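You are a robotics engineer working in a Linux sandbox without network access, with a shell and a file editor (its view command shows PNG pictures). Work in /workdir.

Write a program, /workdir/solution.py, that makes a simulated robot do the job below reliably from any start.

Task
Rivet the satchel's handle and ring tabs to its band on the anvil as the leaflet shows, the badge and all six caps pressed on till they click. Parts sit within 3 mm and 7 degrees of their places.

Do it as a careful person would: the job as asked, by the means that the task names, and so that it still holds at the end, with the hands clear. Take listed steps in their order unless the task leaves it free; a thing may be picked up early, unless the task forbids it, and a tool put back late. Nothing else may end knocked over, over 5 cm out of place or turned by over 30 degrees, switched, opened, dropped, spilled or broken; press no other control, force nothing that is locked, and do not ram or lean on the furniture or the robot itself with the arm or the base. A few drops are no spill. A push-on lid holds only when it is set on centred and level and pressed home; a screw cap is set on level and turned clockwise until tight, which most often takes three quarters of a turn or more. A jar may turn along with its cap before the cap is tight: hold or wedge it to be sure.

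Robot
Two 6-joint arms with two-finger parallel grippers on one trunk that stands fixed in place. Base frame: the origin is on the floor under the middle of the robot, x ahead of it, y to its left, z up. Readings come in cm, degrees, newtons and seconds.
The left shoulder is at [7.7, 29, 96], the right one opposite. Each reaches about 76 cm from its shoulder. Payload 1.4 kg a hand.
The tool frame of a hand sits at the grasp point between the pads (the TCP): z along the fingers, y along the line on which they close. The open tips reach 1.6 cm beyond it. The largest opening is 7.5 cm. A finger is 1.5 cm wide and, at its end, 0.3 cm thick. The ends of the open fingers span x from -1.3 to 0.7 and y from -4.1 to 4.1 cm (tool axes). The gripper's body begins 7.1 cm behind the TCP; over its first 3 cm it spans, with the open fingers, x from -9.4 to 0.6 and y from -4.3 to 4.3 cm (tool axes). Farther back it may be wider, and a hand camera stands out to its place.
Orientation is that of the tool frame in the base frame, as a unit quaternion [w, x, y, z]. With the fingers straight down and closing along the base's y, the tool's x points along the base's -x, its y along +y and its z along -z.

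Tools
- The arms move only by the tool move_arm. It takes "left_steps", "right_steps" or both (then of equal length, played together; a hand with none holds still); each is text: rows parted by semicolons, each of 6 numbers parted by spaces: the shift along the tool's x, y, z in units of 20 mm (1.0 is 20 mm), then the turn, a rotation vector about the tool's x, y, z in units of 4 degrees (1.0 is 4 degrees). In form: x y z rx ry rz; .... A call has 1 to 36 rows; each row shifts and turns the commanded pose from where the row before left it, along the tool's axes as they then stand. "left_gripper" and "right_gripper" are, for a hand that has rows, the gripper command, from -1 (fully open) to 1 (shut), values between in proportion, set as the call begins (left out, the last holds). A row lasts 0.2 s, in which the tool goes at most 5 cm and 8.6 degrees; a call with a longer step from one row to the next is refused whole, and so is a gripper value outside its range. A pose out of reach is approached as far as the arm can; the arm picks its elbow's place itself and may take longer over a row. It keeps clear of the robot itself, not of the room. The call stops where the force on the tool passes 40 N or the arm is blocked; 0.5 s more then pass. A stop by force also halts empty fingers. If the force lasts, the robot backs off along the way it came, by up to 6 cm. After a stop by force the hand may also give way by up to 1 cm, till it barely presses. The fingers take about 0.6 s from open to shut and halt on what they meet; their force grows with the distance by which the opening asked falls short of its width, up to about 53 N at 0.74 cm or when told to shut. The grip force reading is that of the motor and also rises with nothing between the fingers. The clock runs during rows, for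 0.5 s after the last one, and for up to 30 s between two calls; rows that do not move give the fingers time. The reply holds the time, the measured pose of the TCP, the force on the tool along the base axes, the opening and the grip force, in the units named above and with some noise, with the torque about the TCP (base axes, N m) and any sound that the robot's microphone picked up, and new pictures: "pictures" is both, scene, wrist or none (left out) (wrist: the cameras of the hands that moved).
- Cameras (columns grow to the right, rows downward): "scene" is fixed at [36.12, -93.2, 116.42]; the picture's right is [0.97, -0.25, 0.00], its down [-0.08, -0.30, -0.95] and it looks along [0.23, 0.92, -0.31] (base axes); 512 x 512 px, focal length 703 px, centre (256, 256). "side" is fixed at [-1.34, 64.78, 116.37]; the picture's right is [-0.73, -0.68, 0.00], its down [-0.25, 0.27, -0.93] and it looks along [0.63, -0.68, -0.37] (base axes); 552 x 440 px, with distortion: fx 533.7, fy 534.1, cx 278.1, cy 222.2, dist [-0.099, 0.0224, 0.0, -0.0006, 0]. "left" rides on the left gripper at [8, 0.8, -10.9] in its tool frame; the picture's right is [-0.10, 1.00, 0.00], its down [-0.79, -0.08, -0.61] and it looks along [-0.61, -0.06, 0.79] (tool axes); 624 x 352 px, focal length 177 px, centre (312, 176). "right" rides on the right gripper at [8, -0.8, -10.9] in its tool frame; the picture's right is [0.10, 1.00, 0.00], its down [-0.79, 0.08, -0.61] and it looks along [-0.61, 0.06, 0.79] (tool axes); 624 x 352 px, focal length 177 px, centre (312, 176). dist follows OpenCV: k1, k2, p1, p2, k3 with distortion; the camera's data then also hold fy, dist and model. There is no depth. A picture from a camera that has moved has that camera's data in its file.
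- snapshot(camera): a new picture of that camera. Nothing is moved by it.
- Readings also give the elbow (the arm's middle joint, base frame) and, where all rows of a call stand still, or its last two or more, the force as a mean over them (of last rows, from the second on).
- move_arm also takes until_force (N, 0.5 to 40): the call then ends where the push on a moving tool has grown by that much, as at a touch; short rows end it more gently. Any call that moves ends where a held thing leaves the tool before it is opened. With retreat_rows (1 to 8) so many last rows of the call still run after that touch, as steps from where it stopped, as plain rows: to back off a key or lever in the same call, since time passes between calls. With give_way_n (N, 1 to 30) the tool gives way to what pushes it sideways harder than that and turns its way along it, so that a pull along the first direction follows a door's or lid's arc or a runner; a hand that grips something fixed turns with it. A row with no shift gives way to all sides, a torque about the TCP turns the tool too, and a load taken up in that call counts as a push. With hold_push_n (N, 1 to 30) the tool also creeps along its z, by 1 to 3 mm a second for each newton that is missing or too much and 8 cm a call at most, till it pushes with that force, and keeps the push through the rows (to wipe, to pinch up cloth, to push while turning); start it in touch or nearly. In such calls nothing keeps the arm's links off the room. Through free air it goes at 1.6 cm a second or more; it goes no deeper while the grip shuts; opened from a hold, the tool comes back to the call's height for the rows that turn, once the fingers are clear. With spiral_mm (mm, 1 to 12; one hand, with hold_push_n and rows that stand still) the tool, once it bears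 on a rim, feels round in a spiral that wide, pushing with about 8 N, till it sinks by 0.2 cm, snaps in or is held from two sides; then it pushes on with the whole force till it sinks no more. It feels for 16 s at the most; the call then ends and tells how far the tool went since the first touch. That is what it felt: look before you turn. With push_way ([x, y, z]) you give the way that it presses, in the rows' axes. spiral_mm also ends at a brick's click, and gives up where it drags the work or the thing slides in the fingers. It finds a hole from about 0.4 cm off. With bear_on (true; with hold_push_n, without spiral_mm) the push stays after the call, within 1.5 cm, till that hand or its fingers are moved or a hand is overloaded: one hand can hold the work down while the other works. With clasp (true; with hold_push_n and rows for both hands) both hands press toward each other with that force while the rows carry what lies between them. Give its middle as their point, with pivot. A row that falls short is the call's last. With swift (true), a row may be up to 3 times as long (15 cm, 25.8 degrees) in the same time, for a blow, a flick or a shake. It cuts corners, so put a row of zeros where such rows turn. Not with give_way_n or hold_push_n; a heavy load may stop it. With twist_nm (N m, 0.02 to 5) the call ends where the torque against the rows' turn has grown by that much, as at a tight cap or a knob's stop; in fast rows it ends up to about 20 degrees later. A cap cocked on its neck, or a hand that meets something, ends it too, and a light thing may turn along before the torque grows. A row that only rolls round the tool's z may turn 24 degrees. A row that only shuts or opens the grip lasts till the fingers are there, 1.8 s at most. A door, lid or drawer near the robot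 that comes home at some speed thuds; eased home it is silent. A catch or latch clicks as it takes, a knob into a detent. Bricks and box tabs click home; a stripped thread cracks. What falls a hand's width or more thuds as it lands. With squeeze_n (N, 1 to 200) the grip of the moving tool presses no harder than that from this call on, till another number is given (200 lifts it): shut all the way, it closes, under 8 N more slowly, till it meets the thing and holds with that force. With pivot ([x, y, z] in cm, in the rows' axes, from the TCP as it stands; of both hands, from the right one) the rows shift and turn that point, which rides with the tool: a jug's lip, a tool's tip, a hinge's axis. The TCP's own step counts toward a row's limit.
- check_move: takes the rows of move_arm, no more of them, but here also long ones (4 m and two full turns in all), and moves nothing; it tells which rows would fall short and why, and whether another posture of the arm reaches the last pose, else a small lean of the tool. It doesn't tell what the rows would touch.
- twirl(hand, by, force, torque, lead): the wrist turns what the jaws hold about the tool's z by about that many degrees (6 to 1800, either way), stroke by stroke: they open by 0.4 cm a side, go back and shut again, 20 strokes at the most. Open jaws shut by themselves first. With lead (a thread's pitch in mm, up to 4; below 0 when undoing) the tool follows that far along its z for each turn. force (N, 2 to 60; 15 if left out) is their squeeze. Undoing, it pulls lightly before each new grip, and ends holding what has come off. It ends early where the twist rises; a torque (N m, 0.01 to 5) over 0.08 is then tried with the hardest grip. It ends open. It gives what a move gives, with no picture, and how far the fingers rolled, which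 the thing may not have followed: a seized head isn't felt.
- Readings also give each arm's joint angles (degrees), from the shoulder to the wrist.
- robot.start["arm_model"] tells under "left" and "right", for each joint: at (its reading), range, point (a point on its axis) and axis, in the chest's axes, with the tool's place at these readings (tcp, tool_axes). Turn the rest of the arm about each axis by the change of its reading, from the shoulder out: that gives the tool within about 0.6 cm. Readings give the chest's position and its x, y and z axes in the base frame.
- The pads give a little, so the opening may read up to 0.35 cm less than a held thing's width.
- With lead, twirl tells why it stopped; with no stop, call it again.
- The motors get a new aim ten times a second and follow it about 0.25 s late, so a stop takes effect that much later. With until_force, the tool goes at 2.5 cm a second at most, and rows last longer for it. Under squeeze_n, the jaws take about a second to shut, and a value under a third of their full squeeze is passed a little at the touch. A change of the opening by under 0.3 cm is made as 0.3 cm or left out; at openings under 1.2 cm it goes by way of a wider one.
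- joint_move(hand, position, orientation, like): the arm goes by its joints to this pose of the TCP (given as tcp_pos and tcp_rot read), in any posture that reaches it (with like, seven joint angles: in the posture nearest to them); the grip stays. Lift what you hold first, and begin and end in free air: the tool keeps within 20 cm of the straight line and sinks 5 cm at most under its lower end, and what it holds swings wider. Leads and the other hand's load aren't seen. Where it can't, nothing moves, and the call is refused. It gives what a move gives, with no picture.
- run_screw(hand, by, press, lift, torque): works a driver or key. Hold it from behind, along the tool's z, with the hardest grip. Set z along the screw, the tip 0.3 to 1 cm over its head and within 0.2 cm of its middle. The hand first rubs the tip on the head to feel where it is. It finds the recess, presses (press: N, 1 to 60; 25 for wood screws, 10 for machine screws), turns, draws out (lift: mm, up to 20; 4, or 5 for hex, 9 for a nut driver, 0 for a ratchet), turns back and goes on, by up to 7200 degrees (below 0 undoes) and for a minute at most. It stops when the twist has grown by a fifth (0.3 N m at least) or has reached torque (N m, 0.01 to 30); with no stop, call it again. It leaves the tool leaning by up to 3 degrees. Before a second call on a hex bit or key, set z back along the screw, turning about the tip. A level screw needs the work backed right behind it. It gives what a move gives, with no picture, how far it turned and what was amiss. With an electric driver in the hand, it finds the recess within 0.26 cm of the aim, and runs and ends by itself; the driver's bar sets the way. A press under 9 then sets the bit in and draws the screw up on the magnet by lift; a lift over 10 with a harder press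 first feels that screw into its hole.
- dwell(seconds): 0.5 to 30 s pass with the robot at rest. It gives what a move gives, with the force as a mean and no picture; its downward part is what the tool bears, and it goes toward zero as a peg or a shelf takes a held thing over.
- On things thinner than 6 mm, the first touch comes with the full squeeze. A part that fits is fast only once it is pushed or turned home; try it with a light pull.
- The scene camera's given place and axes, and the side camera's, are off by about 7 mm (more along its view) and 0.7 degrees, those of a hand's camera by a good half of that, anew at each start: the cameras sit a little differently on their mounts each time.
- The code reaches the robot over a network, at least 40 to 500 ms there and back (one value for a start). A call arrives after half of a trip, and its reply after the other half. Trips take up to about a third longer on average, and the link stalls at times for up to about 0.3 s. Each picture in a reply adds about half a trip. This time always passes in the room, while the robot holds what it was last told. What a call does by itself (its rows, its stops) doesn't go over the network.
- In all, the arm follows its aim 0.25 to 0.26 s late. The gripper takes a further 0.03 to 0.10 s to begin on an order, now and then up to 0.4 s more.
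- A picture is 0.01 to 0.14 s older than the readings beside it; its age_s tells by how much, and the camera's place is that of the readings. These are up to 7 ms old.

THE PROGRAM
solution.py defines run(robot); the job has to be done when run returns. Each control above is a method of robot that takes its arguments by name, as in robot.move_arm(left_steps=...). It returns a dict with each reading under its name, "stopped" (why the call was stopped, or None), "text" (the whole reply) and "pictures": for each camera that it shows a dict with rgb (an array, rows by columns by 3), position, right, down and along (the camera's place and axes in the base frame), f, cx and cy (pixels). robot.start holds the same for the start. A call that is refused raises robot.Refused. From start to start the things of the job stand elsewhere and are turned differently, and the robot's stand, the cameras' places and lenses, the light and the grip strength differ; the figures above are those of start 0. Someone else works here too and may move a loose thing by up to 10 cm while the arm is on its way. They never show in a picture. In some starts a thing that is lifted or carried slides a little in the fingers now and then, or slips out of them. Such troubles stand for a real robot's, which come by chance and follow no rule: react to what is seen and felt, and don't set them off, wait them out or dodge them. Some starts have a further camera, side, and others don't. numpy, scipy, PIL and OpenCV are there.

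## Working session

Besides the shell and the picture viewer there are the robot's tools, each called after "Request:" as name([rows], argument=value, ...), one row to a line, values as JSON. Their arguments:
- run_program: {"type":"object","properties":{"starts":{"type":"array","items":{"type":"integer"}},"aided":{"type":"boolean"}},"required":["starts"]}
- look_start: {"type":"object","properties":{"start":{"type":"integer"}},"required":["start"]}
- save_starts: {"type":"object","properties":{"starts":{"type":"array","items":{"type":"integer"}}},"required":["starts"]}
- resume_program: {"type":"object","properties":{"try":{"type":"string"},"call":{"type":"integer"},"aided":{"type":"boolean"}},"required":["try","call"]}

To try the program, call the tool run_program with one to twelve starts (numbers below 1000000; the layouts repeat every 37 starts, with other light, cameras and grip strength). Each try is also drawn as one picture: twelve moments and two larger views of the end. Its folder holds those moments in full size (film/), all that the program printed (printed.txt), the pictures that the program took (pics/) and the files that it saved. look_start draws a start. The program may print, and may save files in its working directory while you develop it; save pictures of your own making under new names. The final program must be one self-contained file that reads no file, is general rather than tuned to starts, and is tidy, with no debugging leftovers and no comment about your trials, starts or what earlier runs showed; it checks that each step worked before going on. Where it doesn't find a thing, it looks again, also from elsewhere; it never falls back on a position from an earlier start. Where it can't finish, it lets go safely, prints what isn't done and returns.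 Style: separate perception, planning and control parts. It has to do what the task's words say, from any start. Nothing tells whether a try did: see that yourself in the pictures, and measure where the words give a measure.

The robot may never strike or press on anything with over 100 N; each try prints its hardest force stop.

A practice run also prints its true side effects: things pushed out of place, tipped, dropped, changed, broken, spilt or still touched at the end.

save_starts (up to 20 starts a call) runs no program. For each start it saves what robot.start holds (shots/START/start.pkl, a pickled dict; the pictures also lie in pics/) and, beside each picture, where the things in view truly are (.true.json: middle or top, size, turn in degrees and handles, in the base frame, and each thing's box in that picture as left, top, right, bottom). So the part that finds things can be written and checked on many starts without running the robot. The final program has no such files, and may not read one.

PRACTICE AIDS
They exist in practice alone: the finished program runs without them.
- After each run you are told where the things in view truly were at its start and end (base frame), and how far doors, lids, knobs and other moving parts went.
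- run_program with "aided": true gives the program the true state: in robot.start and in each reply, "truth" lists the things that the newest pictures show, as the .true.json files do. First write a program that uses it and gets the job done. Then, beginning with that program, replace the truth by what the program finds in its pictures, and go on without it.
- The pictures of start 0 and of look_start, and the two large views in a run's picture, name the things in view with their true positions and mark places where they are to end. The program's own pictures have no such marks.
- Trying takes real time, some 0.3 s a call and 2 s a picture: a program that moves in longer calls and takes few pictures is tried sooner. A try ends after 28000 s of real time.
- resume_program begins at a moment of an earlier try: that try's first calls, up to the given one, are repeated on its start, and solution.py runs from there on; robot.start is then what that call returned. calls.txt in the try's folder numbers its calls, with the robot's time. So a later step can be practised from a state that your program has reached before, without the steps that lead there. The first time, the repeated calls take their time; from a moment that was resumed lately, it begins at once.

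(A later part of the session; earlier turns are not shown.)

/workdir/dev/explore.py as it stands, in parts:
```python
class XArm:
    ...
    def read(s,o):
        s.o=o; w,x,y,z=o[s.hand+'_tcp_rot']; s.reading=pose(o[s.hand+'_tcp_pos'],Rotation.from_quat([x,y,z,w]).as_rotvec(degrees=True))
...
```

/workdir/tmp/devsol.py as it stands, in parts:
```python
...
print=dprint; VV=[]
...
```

```bash
cd /workdir; cp tmp/final_066.py solution.py; for s in 302 310 303 305; do echo "=========== $s"; sed -n '/==== surveyed/,$p' runs/067_start$s/dev.txt | grep -v "^rivets\|belies\|^STOCK\|^ANVIL" | cut -c1-210 | awk '!/refused/ || ++n<6' | head -70; done
```

```text
=========== 302
==== surveyed call 105 real 282 ['handle [56.9 12.5 74. ] t0 0.00'] [([57.2, 12.6, 76.7], 58.0, 0)]
TIP handle [56.9 12.5 74. ]->[54.2 10.9 75.1] left cost 0.6 tilt 16->35 az -122->75 at [-0.1 -0.2  3.6]
 seen [ 0.1   0.1   0.01  0.   -0.   -0.07] [0.9] T [57.2, 12.6, 76.7] y58 t0
 at grasp err [-0.05 -0.08 -0.07 -0.06  0.14  0.14] [-1.56  0.7   0.44]
 shut w 1.52 of 1.72 []
  in hand [-0.02 -0.    0.01 -0.15  0.23 -0.81] w 1.52 T-est [ 0.2  -0.01  0.16] t0/0
  in hand [0.98] [ 0.04  0.02  0.   -0.28  0.66 -0.15] w 1.52 T-est [0.27 0.16 0.1 ] t49/48
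  in hand [0.94] [ 0.03  0.02 -0.   -0.21  0.62 -0.14] w 1.52 T-est [0.24 0.12 0.14] t50/49
==== tipped call 124 real 319 ['handle [54.3 11.  75.1] t50 0.00'] [([51.1, 12.0, 75.0], -104.0, 96)]
  cand handle 0 []
  cand handle 0 [(array([51., 12.]), 1.4)]
==== searched call 131 real 334 ['handle [53.4 11.4 75.2] t94 0.00'] [([51.1, 12.0, 75.0], -104.0, 96)]
RELAY handle [53.4 11.4 75.2]->[50.1 -7.1 74.2] left cost 1.4 tilt 10->80 az 76->-90 at [-0.1 -0.6  4.4] tilt 94 -> 4
 seen [-0.08 -0.02 -0.03  0.   -0.    0.37] [0.81, 0.82, 0.8, 0.63] T [51.1, 12.0, 75.0] y-104 t96
 at grasp err [ 0.04 -0.04  0.12 -0.23 -0.28 -0.14] [0.41 0.95 3.95]
 shut w 1.70 of 1.72 []
  in hand [-0.28  0.   -0.03  0.19 -0.33 -1.76] w 1.7 T-est [ 0.19 -0.04  0.02] t97/94
  in hand [0.76] [ 0.02  0.01 -0.02  0.75  0.13 -1.82] w 1.7 T-est [ 0.49  0.05 -0.15] t7/5
  in hand [0.87] [ 0.01 -0.02 -0.15  2.37 -1.46 -0.45] w 1.7 T-est [ 0.51  0.02 -0.11] t5/6
  cand handle 0 []
  cand handle 0 [(array([ 58., -13.]), 1.8)]
==== righted call 167 real 394 ['handle [ 55.6 -12.1  75.2] t94 0.00'] [([58.6, -12.1, 75.0], 80.0, 96)]
  refused right right hand would fall short: row 33, 34, 35, 36 (row 33: the arm would meet the robot's body; short by 4.2 cm and 5.0 degrees; no clear posture reache
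  refused right right hand would fall short: row 33, 34, 35, 36 (row 33: the arm would meet the robot's body; short by 4.0 cm and 6.0 degrees; no clear posture reache
  refused right right hand would fall short: row 36 (row 36: the arm would meet the robot's body; short by 2.0 cm and 0.0 degrees; no clear posture reaches the last p
  refused right right hand would fall short: row 33, 34, 35, 36 (row 33: the arm would meet the robot's body; short by 0.9 cm and 2.0 degrees; no clear posture reache
  refused right right hand would fall short: row 34, 35, 36 (row 34: the arm would meet the robot's body; short by 1.2 cm and 0.0 degrees; no clear posture reaches th
RELAY cap [ 56.9 -13.6  74. ]->[34.1 -0.  74. ] right cost 0.5 tilt 30->30 az -30->-30 at [ 0.3 -0.2  0.5] tilt 0 -> 0
 seen [-0.04  0.02 -0.   -0.   -0.   -0.  ] [1.0] T [57.3, -13.3, 74.5] y72 t0
 at grasp err [-0.04 -0.05 -0.02  0.04  0.   -0.09] [-1.21 -0.48  0.76]
 shut w 1.12 of 1.14 []
  in hand [ 0.02 -0.05  0.01  0.03  0.35 -0.  ] w 1.12 T-est [0.48 0.22 0.06] t0/0
  in hand [1.0, 1.0] [0. 0. 0. 0. 0. 0.] w 1.12 T-est [ 0.53  0.24 -0.07] t1/0
  in hand [1.0, 1.0] [0. 0. 0. 0. 0. 0.] w 1.12 T-est [0.61 0.38 0.  ] t1/0
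EXAMINED cap [34.3 -0.2 74. ] t0 9.00 -> cap [34.4 -0.1 74. ] t0 0.98 3 T [34.9, 0.0, 74.5] y73 t0 call 202
==== righted call 202 real 443 ['handle [ 55.6 -12.1  75.2] t94 0.00'] [([58.6, -12.1, 75.0], 80.0, 96)]
RELAY handle [ 55.6 -12.1  75.2]->[54.1 -7.1 74.3] right cost 7.1 tilt 24->83 az -100->-60 at [ 0.2 -0.6  4.5] tilt 94 -> 12
 seen [-0.09  0.19 -0.02 -0.    0.   -0.55] [0.77, 0.77, 0.49, 0.77] T [58.6, -12.1, 75.0] y80 t96
 at grasp err [ 0.03  0.18  0.1   0.28 -0.27  0.13] [-1.69  0.08  2.21]
 shut w 1.90 of 1.72 []
  in hand [-0.22  0.12 -0.12  1.57  0.   -2.61] w 1.9 T-est [0.65 0.22 0.03] t96/94
  in hand [0.73, 0.8, 0.7, 0.74] [ 0.12  0.05 -0.14  1.99 -1.95  0.23] w 1.9 T-est [ 0.71  0.38 -0.02] t15/15
  in hand [0.72, 0.82, 0.76, 0.74] [ 0.15  0.03 -0.19  2.87 -1.81  0.71] w 1.9 T-est [ 0.92  0.36 -0.04] t11/14
  cand handle 0 []
  cand handle 0 [(array([64., -6.]), 1.8), (array([ 67., -14.]), 0.91)]
==== righted call 239 real 507 ['handle [61.4 -7.2 75.2] t94 0.00'] [([64.2, -5.7, 75.0], 115.0, 96)]
=========== 310
==== surveyed call 97 real 264 ['handle [58.8  8.9 74. ] t0 0.00'] [([59.4, 8.9, 76.7], -83.0, 0)]
TIP handle [58.8  8.9 74. ]->[64.  18.  75.1] left cost 1.3 tilt 29->42 az -83->60 at [-0.4 -0.2  3.7]
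 seen [ 0.07  0.17 -0.    0.    0.    0.15] [0.92] T [59.4, 8.9, 76.7] y-83 t0
 at grasp err [ 0.03 -0.04 -0.07  0.05  0.05 -0.05] [0.24 0.17 0.23]
 shut w 1.55 of 1.72 []
  in hand [-0.01  0.08  0.05 -1.78  0.15  0.34] w 1.55 T-est [ 0.42 -0.14  0.18] t1/1
  in hand [0.93] [ 0.08 -0.02 -0.03  0.43  0.83  0.28] w 1.55 T-est [ 0.47 -0.    0.13] t50/49
  in hand [0.92] [ 0.01 -0.01 -0.01  0.07  0.19  0.14] w 1.55 T-est [0.43 0.09 0.16] t50/50
==== tipped call 115 real 298 ['handle [64.  18.  75.1] t50 0.00'] [([61.4, 19.8, 75.0], 61.0, 96)]
  cand handle 0 []
  cand handle 0 [(array([61., 20.]), 1.68)]
==== searched call 122 real 311 ['handle [63.2 18.6 75.2] t94 0.00'] [([61.4, 19.8, 75.0], 61.0, 96)]
RELAY handle [63.2 18.6 75.2]->[62.  15.  74.3] left cost 3.4 tilt 10->72 az -119->90 at [ 0.1 -0.6  4.4] tilt 94 -> 12
 seen [ 0.09  0.05 -0.02 -0.   -0.   -0.01] [0.94] T [61.4, 19.8, 75.0] y61 t96
 at grasp err [ 0.11 -0.03  0.02  0.06  0.01  0.06] [-0.88  0.16  1.05]
 shut w 1.72 of 1.72 []
  in hand [-0.07  0.05 -0.16 -1.89 -0.21  1.18] w 1.72 T-est [ 0.32 -0.13 -0.05] t96/95
  in hand [0.96] [-0.01 -0.   -0.01 -0.33 -0.17  0.03] w 1.72 T-est [ 0.62 -0.    0.17] t13/13
  in hand [0.85] [ 0.01 -0.    0.03  0.22  0.3   0.05] w 1.72 T-est [0.65 0.14 0.19] t11/11
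  cand handle 0 [(array([62., 15.]), 1.74)]
==== righted call 148 real 356 ['handle [61.8 15.4 74. ] t0 0.00'] [([62.4, 15.3, 76.7], -89.0, 0)]
=========== 303
==== surveyed call 114 real 302 ['handle [63.  -0.1 74. ] t0 0.00'] [([63.5, 0.3, 76.7], 94.0, 0)]
TIP handle [63.  -0.1 74. ]->[64.  23.6 75.1] left cost 3.4 tilt 41->36 az -86->90 at [-0.4 -0.4  3.8]
 seen [0.12 0.17 0.02 0.   0.   0.11] [0.93] T [63.5, 0.3, 76.7] y94 t0
 at grasp err [ 0.02 -0.01 -0.04  0.03 -0.1  -0.03] [-0.44 -0.12 -0.09]
 shut w 1.61 of 1.72 []
  in hand [ 0.01 -0.04  0.01  0.27  0.3  -0.69] w 1.61 T-est [0.55 0.18 0.17] t1/0
  in hand [0.94] [-0.02  0.01  0.02 -0.11 -0.59 -0.04] w 1.61 T-est [0.46 0.33 0.1 ] t50/49
  in hand [0.94] [-0.02  0.01  0.01  0.04 -0.33  0.09] w 1.61 T-est [0.38 0.35 0.01] t50/50
==== tipped call 134 real 332 ['handle [64.  23.7 75.1] t50 0.00'] [([61.0, 24.1, 75.0], -90.0, 96)]
  cand handle 0 []
  cand handle 0 [(array([61., 24.]), 1.59)]
==== searched call 141 real 346 ['handle [63.1 23.9 75.2] t94 0.00'] [([61.0, 24.1, 75.0], -90.0, 96)]
RELAY handle [63.1 23.9 75.2]->[41.9  2.7 74.2] left cost 1.5 tilt 10->80 az 90->-75 at [-0.1 -0.6  4.4] tilt 94 -> 4
 seen [ 0.07 -0.07 -0.02  0.   -0.   -0.02] [0.84, 0.85, 0.82, 0.75] T [61.0, 24.1, 75.0] y-90 t96
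 at grasp err [-0.08  0.05  0.08 -0.24  0.18 -0.04] [0.73 0.52 2.45]
 shut w 1.71 of 1.72 []
  in hand [-0.11 -0.08 -0.92 11.57  0.1   0.7 ] w 1.71 T-est [ 0.38  0.23 -0.39] t97/105
TRAVEL ['left hand out of reach, approached as far as the arm can: row 9 (row 9: joint 4 at its end (1 is at the shoulder); short by 1.3 cm and 2.0 degrees)']
TROUBLE the left arm was stopped on its way
Setback at 506 s: the left arm was stopped on its way.
  in hand [0.65, 0.83, 0.78, 0.8] [ 0.01  0.02 -0.12  1.59 -0.83 -0.26] w 1.69 T-est [ 0.05  0.43 -0.42] t85/95
  in hand [0.62, 0.83, 0.71, 0.8] [-0.08  0.04 -0.14  1.93 -0.3  -0.37] w 1.69 T-est [-0.65  0.23 -0.29] t94/95
  cand handle 0 []
  cand handle 0 [(array([59., 24.]), 1.47)]
==== righted call 171 real 403 ['handle [61.9 24.  75.2] t94 0.00'] [([59.8, 24.1, 75.0], -86.0, 96)]
RELAY handle [61.9 24.  75.2]->[36.  14.7 74.3] left cost 2.5 tilt 5->77 az 94->-60 at [-0.1 -0.7  4.4] tilt 94 -> 12
 seen [ 0.08 -0.02 -0.03  0.   -0.   -0.26] [0.89, 0.89, 0.89, 0.7] T [59.8, 24.1, 75.0] y-86 t96
 at grasp err [ 0.02  0.07  0.1  -0.06 -0.09  0.14] [ 1.29 -0.2   1.94]
 shut w 1.74 of 1.72 []
  in hand [-0.11  0.12 -0.96 12.19  0.03  0.55] w 1.74 T-est [ 0.38  0.24 -0.38] t97/106
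TRAVEL ["left hand out of reach, approached as far as the arm can: row 2 (row 2: the arm would meet the robot's body; short by 0.3 cm and 1.0 degrees)", 'the left forearm leant on something, up to 7 N']
TROUBLE the left arm was stopped on its way
Setback at 585 s: the left arm was stopped on its way.
  in hand [0.68, 0.66, 0.67, 0.8] [-0.    0.02 -0.07  1.05 -0.9  -0.41] w 1.74 T-est [-0.75  0.5  -1.22] t86/97
  in hand [0.69, 0.85, 0.83, 0.79] [ 0.02  0.08 -0.31  4.32 -1.24 -0.16] w 1.74 T-est [-0.35  0.24 -0.47] t92/99
  refused left left hand would fall short: row 2, 4, 5 (row 2: joint 4 at its end (1 is at the shoulder); short by 1.0 cm and 0.0 degrees; another posture of the arm
  refused left left hand would fall short: row 2, 4, 5 (row 2: joint 4 at its end (1 is at the shoulder); short by 1.0 cm and 0.0 degrees; another posture of the arm
  refused left left hand would fall short: row 2, 4, 5 (row 2: joint 4 at its end (1 is at the shoulder); short by 1.0 cm and 0.0 degrees; another posture of the arm
  refused left left hand would fall short: row 2, 4, 5 (row 2: joint 4 at its end (1 is at the shoulder); short by 1.0 cm and 0.0 degrees; another posture of the arm
  refused left left hand would fall short: row 2, 4, 5 (row 2: joint 4 at its end (1 is at the shoulder); short by 1.0 cm and 0.0 degrees; another posture of the arm
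TRAVEL ['left hand out of reach, approached as far as the arm can: row 2 (row 2: joint 4 at its end (1 is at the shoulder); short by 1.9 cm and 0.0 degrees)']
TRAVEL ['left hand out of reach, approached as far as the arm can: row 2 (row 2: joint 4 at its end (1 is at the shoulder); short by 1.8 cm and 0.0 degrees)']
TRAVEL ['left hand out of reach, approached as far as the arm can: row 1 (row 1: joint 4 at its end (1 is at the shoulder); short by 0.8 cm and 0.0 degrees)']
TRAVEL ['left hand out of reach, approached as far as the arm can: row 1 (row 1: joint 4 at its end (1 is at the shoulder); short by 0.7 cm and 0.0 degrees)']
TRAVEL ['left hand out of reach, approached as far as the arm can: row 1 (row 1: joint 4 at its end (1 is at the shoulder); short by 1.0 cm and 0.0 degrees)']
TRAVEL ['left hand out of reach, approached as far as the arm can: row 1 (row 1: joint 4 at its end (1 is at the shoulder); short by 0.7 cm and 0.0 degrees)']
TRAVEL ['left hand out of reach, approached as far as the arm can: row 1 (row 1: joint 4 at its end (1 is at the shoulder); short by 1.1 cm and 0.0 degrees)']
TRAVEL ['left hand out of reach, approached as far as the arm can: row 1 (row 1: joint 4 at its end (1 is at the shoulder); short by 0.7 cm and 0.0 degrees)']
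  cand handle 0 []
  cand handle 0 [(array([58., 24.]), 1.07)]
  cand handle 0 []
  cand handle 0 [(array([58., 24.]), 1.49)]
==== righted call 849 real 590 ['handle [60.3 24.1 75.2] t94 0.00'] [([58.3, 24.2, 75.0], -82.0, 96)]
RELAY ring tab [57.1 15.7 74. ]->[35.9 -7.3 74. ] left cost 0.6 tilt 25->25 az -38->30 at [ 1.6 -0.1  1.7] tilt 0 -> 0
 seen [-0.03  0.13 -0.    0.    0.   -0.61] [0.95] T [57.9, 16.5, 75.5] y51 t0
 at grasp err [-0.03 -0.11  0.01  0.05  0.08 -0.26] [-0.16 -0.25  0.3 ]
 shut w 0.32 of 0.34 []
  in hand [ 0.02 -0.08  0.02 -1.03  0.   -0.17] w 0.32 T-est [0.49 0.23 0.03] t0/0
  in hand [0.95] [-0.    0.01  0.01 -0.21  0.22 -0.02] w 0.32 T-est [ 0.84  0.37 -0.19] t1/0
  in hand [0.95] [ 0.    0.    0.01 -0.04  0.1  -0.02] w 0.32 T-est [ 0.8   0.44 -0.21] t1/0
==== righted call 870 real 628 ['handle [60.3 24.1 75.2] t94 0.00'] [([58.3, 24.2, 75.0], -82.0, 96)]
=========== 305
==== surveyed call 106 real 290 ['handle [55.5 14.1 74. ] t0 0.00'] [([56.2, 13.7, 76.7], -89.0, 0)]
TIP handle [55.5 14.1 74. ]->[58.8 24.4 75.1] left cost 0.4 tilt 9->43 az 92->-105 at [-0.1 -0.1  3.6]
 seen [ 0.07 -0.01  0.02 -0.   -0.   -0.13] [0.93] T [56.2, 13.7, 76.7] y-89 t0
 at grasp err [-0.    0.02  0.    0.    0.14 -0.01] [-0.27  0.2   0.28]
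 shut w 1.52 of 1.72 []
  in hand [-0.01 -0.04  0.01  1.08  0.01  0.06] w 1.52 T-est [ 0.52 -0.44  0.14] t1/1
  in hand [0.93] [ 0.02 -0.   -0.02 -0.16  0.2  -0.02] w 1.52 T-est [ 0.6  -0.53  0.11] t49/49
  in hand [0.96] [ 0.02 -0.01 -0.02  0.04  0.4   0.04] w 1.52 T-est [ 0.57 -0.52  0.08] t50/50
==== tipped call 125 real 326 ['handle [58.9 24.3 75.1] t50 0.00'] [([55.9, 24.8, 75.0], 74.0, 96)]
  cand handle 0 []
  cand handle 0 [(array([55., 25.]), 1.56)]
==== searched call 132 real 342 ['handle [57.7 24.6 75.2] t94 0.00'] [([55.9, 24.8, 75.0], 74.0, 96)]
  refused left left hand would fall short: row 32, 33, 34 (row 32: the arm would meet the robot's body; short by 2.1 cm and 5.0 degrees; no clear posture reaches the
RELAY handle [57.7 24.6 75.2]->[55.  -5.6 74.3] left cost 2.2 tilt 9->77 az 75->-75 at [-0.2 -0.6  4.4] tilt 94 -> 12
 seen [-0.05 -0.09 -0.03 -0.   -0.   -0.28] [0.83, 0.83, 0.78, 0.83] T [55.9, 24.8, 75.0] y74 t96
 at grasp err [0.06 0.06 0.05 0.16 0.03 0.29] [0.16 0.36 1.54]
 shut w 1.73 of 1.72 []
  in hand [-0.14 -0.02 -0.84 10.98  0.12 -0.06] w 1.73 T-est [ 0.59 -0.38 -0.33] t96/104
  in hand [0.67, 0.71, 0.72, 0.61] [ 0.02  0.    0.44 -5.38  2.39 -0.62] w 1.73 T-est [ 0.7  -0.41 -0.01] t5/7
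  in hand [0.8] [-0.04  0.02  0.22 -2.7  -0.46 -0.76] w 1.73 T-est [ 0.64 -0.39  0.03] t8/9
  cand handle 0 [(array([55., -6.]), 1.61)]
==== righted call 163 real 389 ['handle [55.4 -5.9 74. ] t0 0.00'] [([55.8, -6.1, 76.7], -77.0, 0)]
```

```bash
cd /workdir; python3 - <<'E'
import re
def show(s,a,b):
    T=open(f'runs/067_start{s}/log.txt').read().split('## ')[1:]
    print('=====',s)
    for t in T:
        n=int(t.split()[0])
        if a<=n<=b and 'check_move' not in t[:20]:
            L=t.split('\n'); d=dict(l.split(': ',1) for l in L[1:] if ': ' in l)
            h='right' if (s==302 and n>200) else 'left'
            print(L[0][:75],d.get(h+'_tcp_pos'),d.get(h+'_ft_force'),d.get(h+'_grip_width'),d.get(h+'_joint angles'),[l[:90] for l in L[1:] if l and (not l.startswith(('left_','right_','chest','time','stops so')))])
show(302,146,161); show(302,218,232); show(310,135,143); show(303,150,160); show(303,180,192)
E
sed -n 1,58p src/40_arm.py
```

```text
===== 302
146 move_arm {}  [48.6, -7.32, 83.42] [0.6, -0.9, -1.4] 1.7 [57.9, 63.7, 0.0, 88.5, -43.3, 146.8, -73.6] ["left joints allow a turn about the tool's z of: [40.0, -190.0]"]
147 move_arm {'pictures': 'wrist'}  [48.66, -7.33, 81.35] [-0.3, 0.1, 0.4] 1.7 [57.8, 67.4, 0.0, 86.8, -45.2, 146.9, -73.6] ["left joints allow a turn about the tool's z of: [40.0, -190.0]"]
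148 move_arm {}  [49.07, -7.66, 80.24] [-0.4, 1.4, 0.5] 1.7 [57.7, 71.6, 0.0, 83.7, -49.8, 147.1, -78.1] ["left joints allow a turn about the tool's z of: [40.0, -190.0]"]
149 move_arm {}  [49.09, -7.51, 79.84] [-0.3, 0.5, 0.7] 1.7 [57.6, 72.3, 0.0, 83.6, -50.4, 147.1, -78.1] ["left joints allow a turn about the tool's z of: [40.0, -190.0]"]
150 move_arm {'pictures': 'wrist'}  [49.15, -7.44, 79.6] [-0.7, 0.6, -0.2] 1.7 [57.5, 72.3, 0.0, 83.3, -49.4, 147.1, -77.2] ["left joints allow a turn about the tool's z of: [40.0, -190.0]"]
151 move_arm {}  [49.32, -7.55, 79.77] [-0.3, 0.6, 0.8] 1.7 [57.7, 75.4, 0.0, 80.5, -55.2, 149.1, -81.2] ["left joints allow a turn about the tool's z of: [30.0, -200.0]"]
152 move_arm {}  [49.31, -7.58, 79.74] [0.3, 0.6, 2.1] 1.7 [57.7, 75.8, 0.0, 79.9, -55.3, 149.5, -81.1] ["left joints allow a turn about the tool's z of: [30.0, -200.0]"]
153 move_arm {}  [49.29, -7.57, 79.72] [0.4, -0.5, 2.5] 1.7 [57.7, 75.8, 0.0, 80.0, -55.3, 149.5, -80.9] ["left joints allow a turn about the tool's z of: [30.0, -200.0]"]
154 move_arm {}  [49.18, -7.61, 79.74] [0.8, -0.6, 1.9] 1.7 [57.8, 75.8, 0.0, 80.1, -55.7, 149.6, -81.3] ["left joints allow a turn about the tool's z of: [30.0, -200.0]"]
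155 move_arm {}  [49.15, -7.57, 79.69] [-0.2, 0.2, 2.5] 1.7 [57.8, 75.8, 0.0, 80.6, -56.3, 149.3, -81.3] ["left joints allow a turn about the tool's z of: [30.0, -200.0]"]
156 move_arm {}  [49.08, -7.51, 79.74] [0.3, -0.3, 1.0] 1.7 [57.8, 75.7, 0.0, 80.9, -56.9, 149.3, -81.5] ["left joints allow a turn about the tool's z of: [30.0, -200.0]"]
157 move_arm {'squeeze_n': 200, 'left_gripper': 0.12}  [49.08, -7.5, 79.8] [0.2, 0.0, 1.0] 3.27 [57.9, 75.7, 0.0, 80.9, -57.1, 149.4, -81.7] ["left joints allow a turn about the tool's z of: [30.0, -200.0]"]
158 move_arm {}  [45.85, -7.1, 79.85] [1.7, 0.3, 0.7] 3.27 [61.0, 72.9, 0.0, 87.3, -58.9, 153.5, -79.7] ["left joints allow a turn about the tool's z of: [30.0, -200.0]"]
159 move_arm {}  [45.31, -7.05, 81.53] [0.3, -0.7, -0.7] 3.3 [61.4, 68.2, 0.0, 90.9, -54.6, 153.1, -79.8] ["left joints allow a turn about the tool's z of: [30.0, -200.0]"]
161 move_arm {}  [45.55, -7.44, 87.25] [0.8, -1.9, -2.1] 3.3 [61.4, 58.8, 0.0, 93.5, -47.7, 153.0, -79.9] ["left joints allow a turn about the tool's z of: [30.0, -200.0]"]
===== 302
218 move_arm {'squeeze_n': 50, 'right_gripper': 1.0, 'pictures': 'wrist'}  [60.42, -12.38, 75.72] [0.2, -0.1, 2.6] 1.9 [7.3, 76.5, 0.0, 40.7, 55.6, 66.2, 108.5] ["right joints allow a turn about the tool's z of: [0.0, -10.0]"]
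219 move_arm {}  [59.8, -12.74, 76.53] [-0.7, -0.5, -0.8] 1.9 [7.3, 75.2, 0.0, 40.8, 58.5, 67.2, 108.5] ["right joints allow a turn about the tool's z of: [0.0, -20.0]"]
220 move_arm {'pictures': 'wrist'}  [55.07, -6.96, 79.98] [-0.3, 0.4, 0.7] 1.9 [9.2, 67.2, 0.0, 103.1, -69.6, 45.0, 88.6] ["right joints allow a turn about the tool's z of: [20.0, -200.0]"]
221 move_arm {}  [55.22, -6.59, 79.37] [-0.4, 0.0, -0.1] 1.9 [9.2, 72.4, 0.0, 98.2, -74.8, 42.2, 91.4] ["right joints allow a turn about the tool's z of: [20.0, -180.0]"]
222 move_arm {}  [55.3, -6.66, 78.99] [-0.4, -0.4, 1.0] 1.9 [9.0, 73.2, 0.0, 97.5, -74.9, 41.9, 91.4] ["right joints allow a turn about the tool's z of: [20.0, -170.0]"]
223 move_arm {'pictures': 'wrist'}  [55.28, -6.67, 78.79] [0.1, -0.4, 0.0] 1.9 [9.0, 73.9, 0.0, 97.1, -75.6, 42.0, 91.8] ["right joints allow a turn about the tool's z of: [20.0, -170.0]"]
224 move_arm {}  [55.48, -6.75, 78.57] [-0.8, -0.1, 0.4] 1.9 [8.7, 77.7, 0.0, 93.2, -80.3, 40.4, 94.5] ["right joints allow a turn about the tool's z of: [20.0, -120.0]", 'the right forearm leant on something, up to 4 N']
225 move_arm {}  [55.47, -6.78, 78.58] [-0.4, -0.2, -0.2] 1.9 [8.7, 77.7, 0.0, 93.2, -80.4, 40.3, 94.5] ["right joints allow a turn about the tool's z of: [20.0, -120.0]"]
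226 move_arm {}  [55.48, -6.79, 78.56] [-1.1, 0.5, 0.7] 1.9 [8.6, 77.7, 0.0, 93.2, -80.2, 40.2, 94.6] ["right joints allow a turn about the tool's z of: [20.0, -120.0]", 'the right forearm leant on something, up to 6 N']
227 move_arm {}  [55.44, -6.79, 78.52] [-1.9, 0.0, 2.9] 1.9 [8.6, 77.8, 0.0, 93.1, -80.3, 40.1, 94.6] ["right joints allow a turn about the tool's z of: [20.0, -120.0]", 'the right forearm leant on something, up to 7 N']
228 move_arm {}  [55.42, -6.79, 78.53] [-1.7, 1.0, 2.3] 1.9 [8.6, 77.8, 0.0, 93.0, -80.2, 39.9, 94.6] ["right joints allow a turn about the tool's z of: [20.0, -120.0]", 'the right forearm leant on something, up to 8 N']
229 move_arm {}  [55.37, -6.76, 78.57] [-0.1, 1.1, -0.1] 1.9 [8.6, 77.7, 0.0, 93.1, -80.3, 39.8, 94.5] ["right joints allow a turn about the tool's z of: [20.0, -120.0]", 'the right forearm leant on something, up to 9 N']
230 move_arm {'squeeze_n': 200, 'right_gripper': 0.06666666666666665}  [55.33, -6.81, 78.81] [-0.7, 0.1, 0.4] 3.5 [8.5, 77.7, 0.0, 93.1, -81.0, 39.5, 94.9] ["right joints allow a turn about the tool's z of: [20.0, -120.0]"]
231 move_arm {}  [53.89, -9.32, 79.02] [1.2, 1.2, -0.3] 3.5 [5.5, 76.4, 0.0, 98.2, -85.8, 36.4, 95.0] ["right joints allow a turn about the tool's z of: [20.0, -80.0]", 'the right forearm leant on something, up to 8 N']
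232 move_arm {}  [53.41, -10.04, 80.89] [-0.5, -0.5, -0.7] 3.5 [4.7, 71.4, 0.0, 103.5, -84.6, 36.2, 94.9] ["right joints allow a turn about the tool's z of: [20.0, -110.0]"]
===== 310
135 move_arm {'pictures': 'wrist'}  [62.82, 14.74, 79.23] [-0.2, 0.0, -0.1] 1.72 [14.7, 61.0, 0.0, 109.5, -64.5, 103.5, 94.9] ["left joints allow a turn about the tool's z of: [210.0, -20.0]"]
136 move_arm {}  [62.88, 14.79, 79.12] [-1.0, 0.2, 0.0] 1.72 [14.7, 61.1, 0.0, 109.2, -64.0, 103.9, 95.3] ["left joints allow a turn about the tool's z of: [210.0, -20.0]"]
137 move_arm {}  [62.75, 14.85, 78.86] [0.3, -0.1, -0.4] 1.72 [14.8, 61.1, 0.0, 109.4, -63.8, 104.4, 95.3] ["left joints allow a turn about the tool's z of: [210.0, -20.0]"]
138 move_arm {}  [62.75, 14.99, 78.84] [0.7, 0.1, -0.5] 1.72 [14.7, 61.1, 0.0, 109.4, -63.7, 104.3, 95.3] ["left joints allow a turn about the tool's z of: [210.0, -20.0]"]
139 move_arm {'squeeze_n': 200, 'left_gripper': 0.11466666666666658}  [62.74, 15.01, 78.86] [0.0, 0.6, -1.6] 3.32 [14.7, 61.1, 0.0, 109.5, -63.8, 104.3, 95.3] ["left joints allow a turn about the tool's z of: [210.0, -20.0]"]
140 move_arm {}  [59.46, 15.05, 79.64] [0.2, -0.4, -1.0] 3.32 [15.7, 57.0, 0.0, 119.0, -69.1, 105.1, 95.6] ["left joints allow a turn about the tool's z of: [210.0, -20.0]"]
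141 move_arm {}  [59.44, 15.05, 82.97] [0.1, -0.1, -0.9] 3.32 [15.8, 50.2, 0.0, 121.4, -65.3, 105.2, 95.7] ["left joints allow a turn about the tool's z of: [210.0, -20.0]"]
143 move_arm {}  [59.47, 15.06, 87.18] [1.1, 0.2, -1.0] 3.32 [15.8, 41.7, 0.0, 123.1, -58.5, 105.2, 95.7] ["left joints allow a turn about the tool's z of: [210.0, -20.0]"]
===== 303
150 move_arm {'squeeze_n': 50, 'left_gripper': 1.0, 'pictures': 'wrist'}  [58.83, 23.89, 76.17] [-0.1, -0.4, 0.8] 1.71 [1.6, 59.3, 0.0, 67.6, 40.5, 89.2, 87.5] ["left joints allow a turn about the tool's z of: [210.0, -30.0]"]
151 move_arm {}  [58.47, 23.88, 77.46] [-0.7, 0.1, -1.0] 1.69 [1.7, 58.1, 0.0, 66.5, 43.8, 89.4, 87.6] ["left joints allow a turn about the tool's z of: [210.0, -30.0]"]
152 move_arm {}  [48.88, 2.64, 87.86] [0.7, -0.4, -2.2] 1.69 [51.7, 53.9, 0.0, 107.1, -65.9, 153.2, -70.0] ["left joints allow a turn about the tool's z of: [40.0, -190.0]"]
153 move_arm {'pictures': 'wrist'}  [41.15, 2.32, 83.17] [0.9, 0.0, 0.6] 1.69 [60.8, 66.3, 0.0, 109.7, -88.4, 164.9, -93.9] ['left hand out of reach, approached as far as the arm can: row 9 (row 9: joint 4 at its end', "left joints allow a turn about the tool's z of: [20.0, -90.0]"]
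154 move_arm {}  [41.16, 2.34, 85.77] [0.4, -0.9, -0.7] 1.69 [60.8, 60.7, 0.0, 112.5, -85.0, 165.1, -93.2] ["left joints allow a turn about the tool's z of: [20.0, -120.0]"]
156 move_arm {}  [59.42, 21.22, 82.87] [-5.6, 0.2, 0.1] 1.69 [6.4, 67.9, 0.0, 33.3, 70.3, 94.9, 73.7] ["left joints allow a turn about the tool's z of: [10.0, -40.0]"]
157 move_arm {'pictures': 'wrist'}  [58.87, 23.71, 78.78] [-2.3, -1.0, 0.1] 1.69 [1.7, 74.5, 0.0, 30.0, 74.2, 88.7, 88.2] ["left joints allow a turn about the tool's z of: [0.0, -20.0]"]
158 move_arm {}  [59.28, 23.77, 77.74] [-3.8, -0.2, 0.1] 1.71 [1.3, 79.4, 0.0, 22.7, 76.9, 87.9, 88.0] ["left joints allow a turn about the tool's z of: [0.0, -30.0]"]
159 move_arm {}  [58.83, 24.0, 76.28] [-9.4, -0.4, 1.9] 1.69 [0.9, 80.9, 0.0, 23.1, 76.5, 87.3, 87.7] ["left joints allow a turn about the tool's z of: [0.0, 0.0]"]
160 move_arm {'pictures': 'wrist'}  [58.84, 24.0, 76.27] [-10.0, 0.2, 2.4] 1.69 [0.9, 81.1, 0.0, 22.8, 76.6, 87.3, 87.7] ["left joints allow a turn about the tool's z of: [0.0, -30.0]"]
===== 303
180 move_arm {}  [57.66, 23.84, 75.97] [0.4, -0.7, 2.9] 2.72 [1.7, 61.1, 0.0, 63.7, 48.0, 89.3, 91.7] ["left joints allow a turn about the tool's z of: [210.0, -20.0]"]
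181 move_arm {}  [57.65, 23.76, 75.96] [0.7, -0.5, 2.4] 2.7 [1.8, 61.0, 0.0, 63.9, 47.8, 89.4, 91.8] ["left joints allow a turn about the tool's z of: [210.0, -20.0]"]
182 move_arm {'squeeze_n': 50, 'left_gripper': 1.0, 'pictures': 'wrist'}  [57.65, 23.78, 75.96] [-0.4, -0.6, 1.5] 1.74 [1.8, 60.7, 0.0, 64.5, 47.1, 89.3, 91.7] ["left joints allow a turn about the tool's z of: [210.0, -20.0]"]
183 move_arm {}  [57.17, 23.82, 77.22] [0.3, 0.3, -1.0] 1.74 [1.7, 59.3, 0.0, 64.0, 50.1, 89.3, 91.6] ["left joints allow a turn about the tool's z of: [210.0, -20.0]"]
184 move_arm {}  [38.95, 14.26, 85.63] [-0.2, 0.5, 0.2] 1.74 [53.3, 42.4, 0.0, 132.4, -52.1, 170.1, -51.5] ["left joints allow a turn about the tool's z of: [60.0, -170.0]"]
185 move_arm {'pictures': 'wrist'}  [36.3, 14.54, 85.5] [-0.2, -1.1, 1.5] 1.74 [56.8, 46.1, 0.0, 135.5, -63.4, 175.8, -60.7] ['left hand out of reach, approached as far as the arm can: row 2 (row 2: the arm would meet', "left joints allow a turn about the tool's z of: [0.0, -140.0]", 'the left forearm leant on something, up to 7 N']
186 move_arm {}  [36.03, 14.76, 87.34] [0.3, 0.0, -0.8] 1.74 [57.0, 41.1, 0.0, 137.0, -57.0, 175.8, -61.0] ["left joints allow a turn about the tool's z of: [30.0, -180.0]", 'the left forearm leant on something, up to 7 N']
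188 move_arm {}  [56.05, 23.06, 81.13] [2.3, 0.4, -0.2] 1.74 [4.0, 69.9, 0.0, 33.2, 80.0, 93.4, 86.4] ["left joints allow a turn about the tool's z of: [10.0, -30.0]"]
189 move_arm {'pictures': 'wrist'}  [58.15, 23.86, 77.76] [-2.5, 0.2, -0.7] 1.74 [1.9, 77.8, 0.0, 25.6, 78.7, 90.1, 92.0] ["left joints allow a turn about the tool's z of: [0.0, -20.0]"]
190 move_arm {}  [58.48, 23.92, 75.58] [-3.6, -0.9, 2.4] 1.74 [0.9, 83.7, 0.0, 19.0, 79.6, 86.9, 91.2] ["left joints allow a turn about the tool's z of: [0.0, -20.0]"]
191 move_arm {}  [59.06, 23.99, 76.59] [1.4, -0.6, -1.6] 1.74 [0.8, 81.2, 0.0, 22.0, 77.5, 86.8, 91.3] ["left joints allow a turn about the tool's z of: [0.0, -20.0]"]
192 move_arm {'pictures': 'wrist'}  [57.56, 23.85, 76.4] [-0.6, -0.5, -1.1] 1.74 [0.9, 80.0, 0.0, 24.9, 79.1, 86.8, 91.3] ["left joints allow a turn about the tool's z of: [0.0, -20.0]"]


# =============================================================================================
# Control
# =============================================================================================


class FellShort(Trouble):
    """The robot has not let an arm get to where it was sent."""


class Arm:
    """Moves one arm. Targets are true poses of the fingers; aims are poses as the motors read them."""

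    COMPLIANCE = np.array([0.65, 0.65, 0.67, 4.9, 4.7, 4.7])  # degrees per N m
    BACKLASH = np.array([0.11, 0, 0, 0, 0, 0])  # of the joints that no weight holds to one side
    MOST_LAG = 10.8  # an arm whose shoulder trails its aim by much more is stopped as blocked
    PRESSES = (20, 25, 29, 33, 37)  # in N

    def __init__(self, robot, hand):
        self.robot, self.hand = robot, hand
        self.eye = Eye(hand, robot.start)
        self.kinematics = self.eye.kinematics
        self.drift = np.zeros(6)  # the slack of the joints in the latest picture
        self.joints = self.kinematics.joints(read_tool(robot.start, hand))
        self.snaps = 0
        self.note(robot.start)
        self.aim = self.kinematics.tool(self.joints)
        self.lead = np.eye(4)  # from the aim, as it is counted here, to what the motors are really told

    def note(self, reply):
        self.reply = reply
        motors = self.kinematics.joints(read_tool(reply, self.hand))
        self.eye.lash = np.clip(self.joints - motors, -self.BACKLASH, self.BACKLASH)
        self.joints = motors + self.eye.lash
        self.opening = reply[self.hand + "_grip_width"]
        self.force = np.array(reply.get(self.hand + "_mean force", reply[self.hand + "_ft_force"]))
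        self.snaps += any(line.startswith("heard") and ("snap" in line or "click" in line)
                          for line in reply.get("text", "").splitlines())

    @property
    def fingers(self):
        return self.eye.fingers(self.joints + self.drift)

    def command(self, target):
        """The aim at which an arm without friction would have its fingers at the target."""
        return self.kinematics.tool(self.eye.joints_for(target) - self.drift)

    def row(self, aim):
        """The row that takes the aim there, rounded as the robot rounds it."""
        step = inverse(self.aim) @ aim
        shift, turn = step[:3, 3].round(2), turn_of(step).round(2)
        if max(norm(shift), norm(turn)) < 0.025:
            return "0 0 0 0 0 0"
        self.aim = self.aim @ pose(shift, turn)
        return " ".join("%g" % value for value in np.r_[shift / 2, turn / 4])

    def play(self, aims, rest=2, opening=None, look=False, **options):
```

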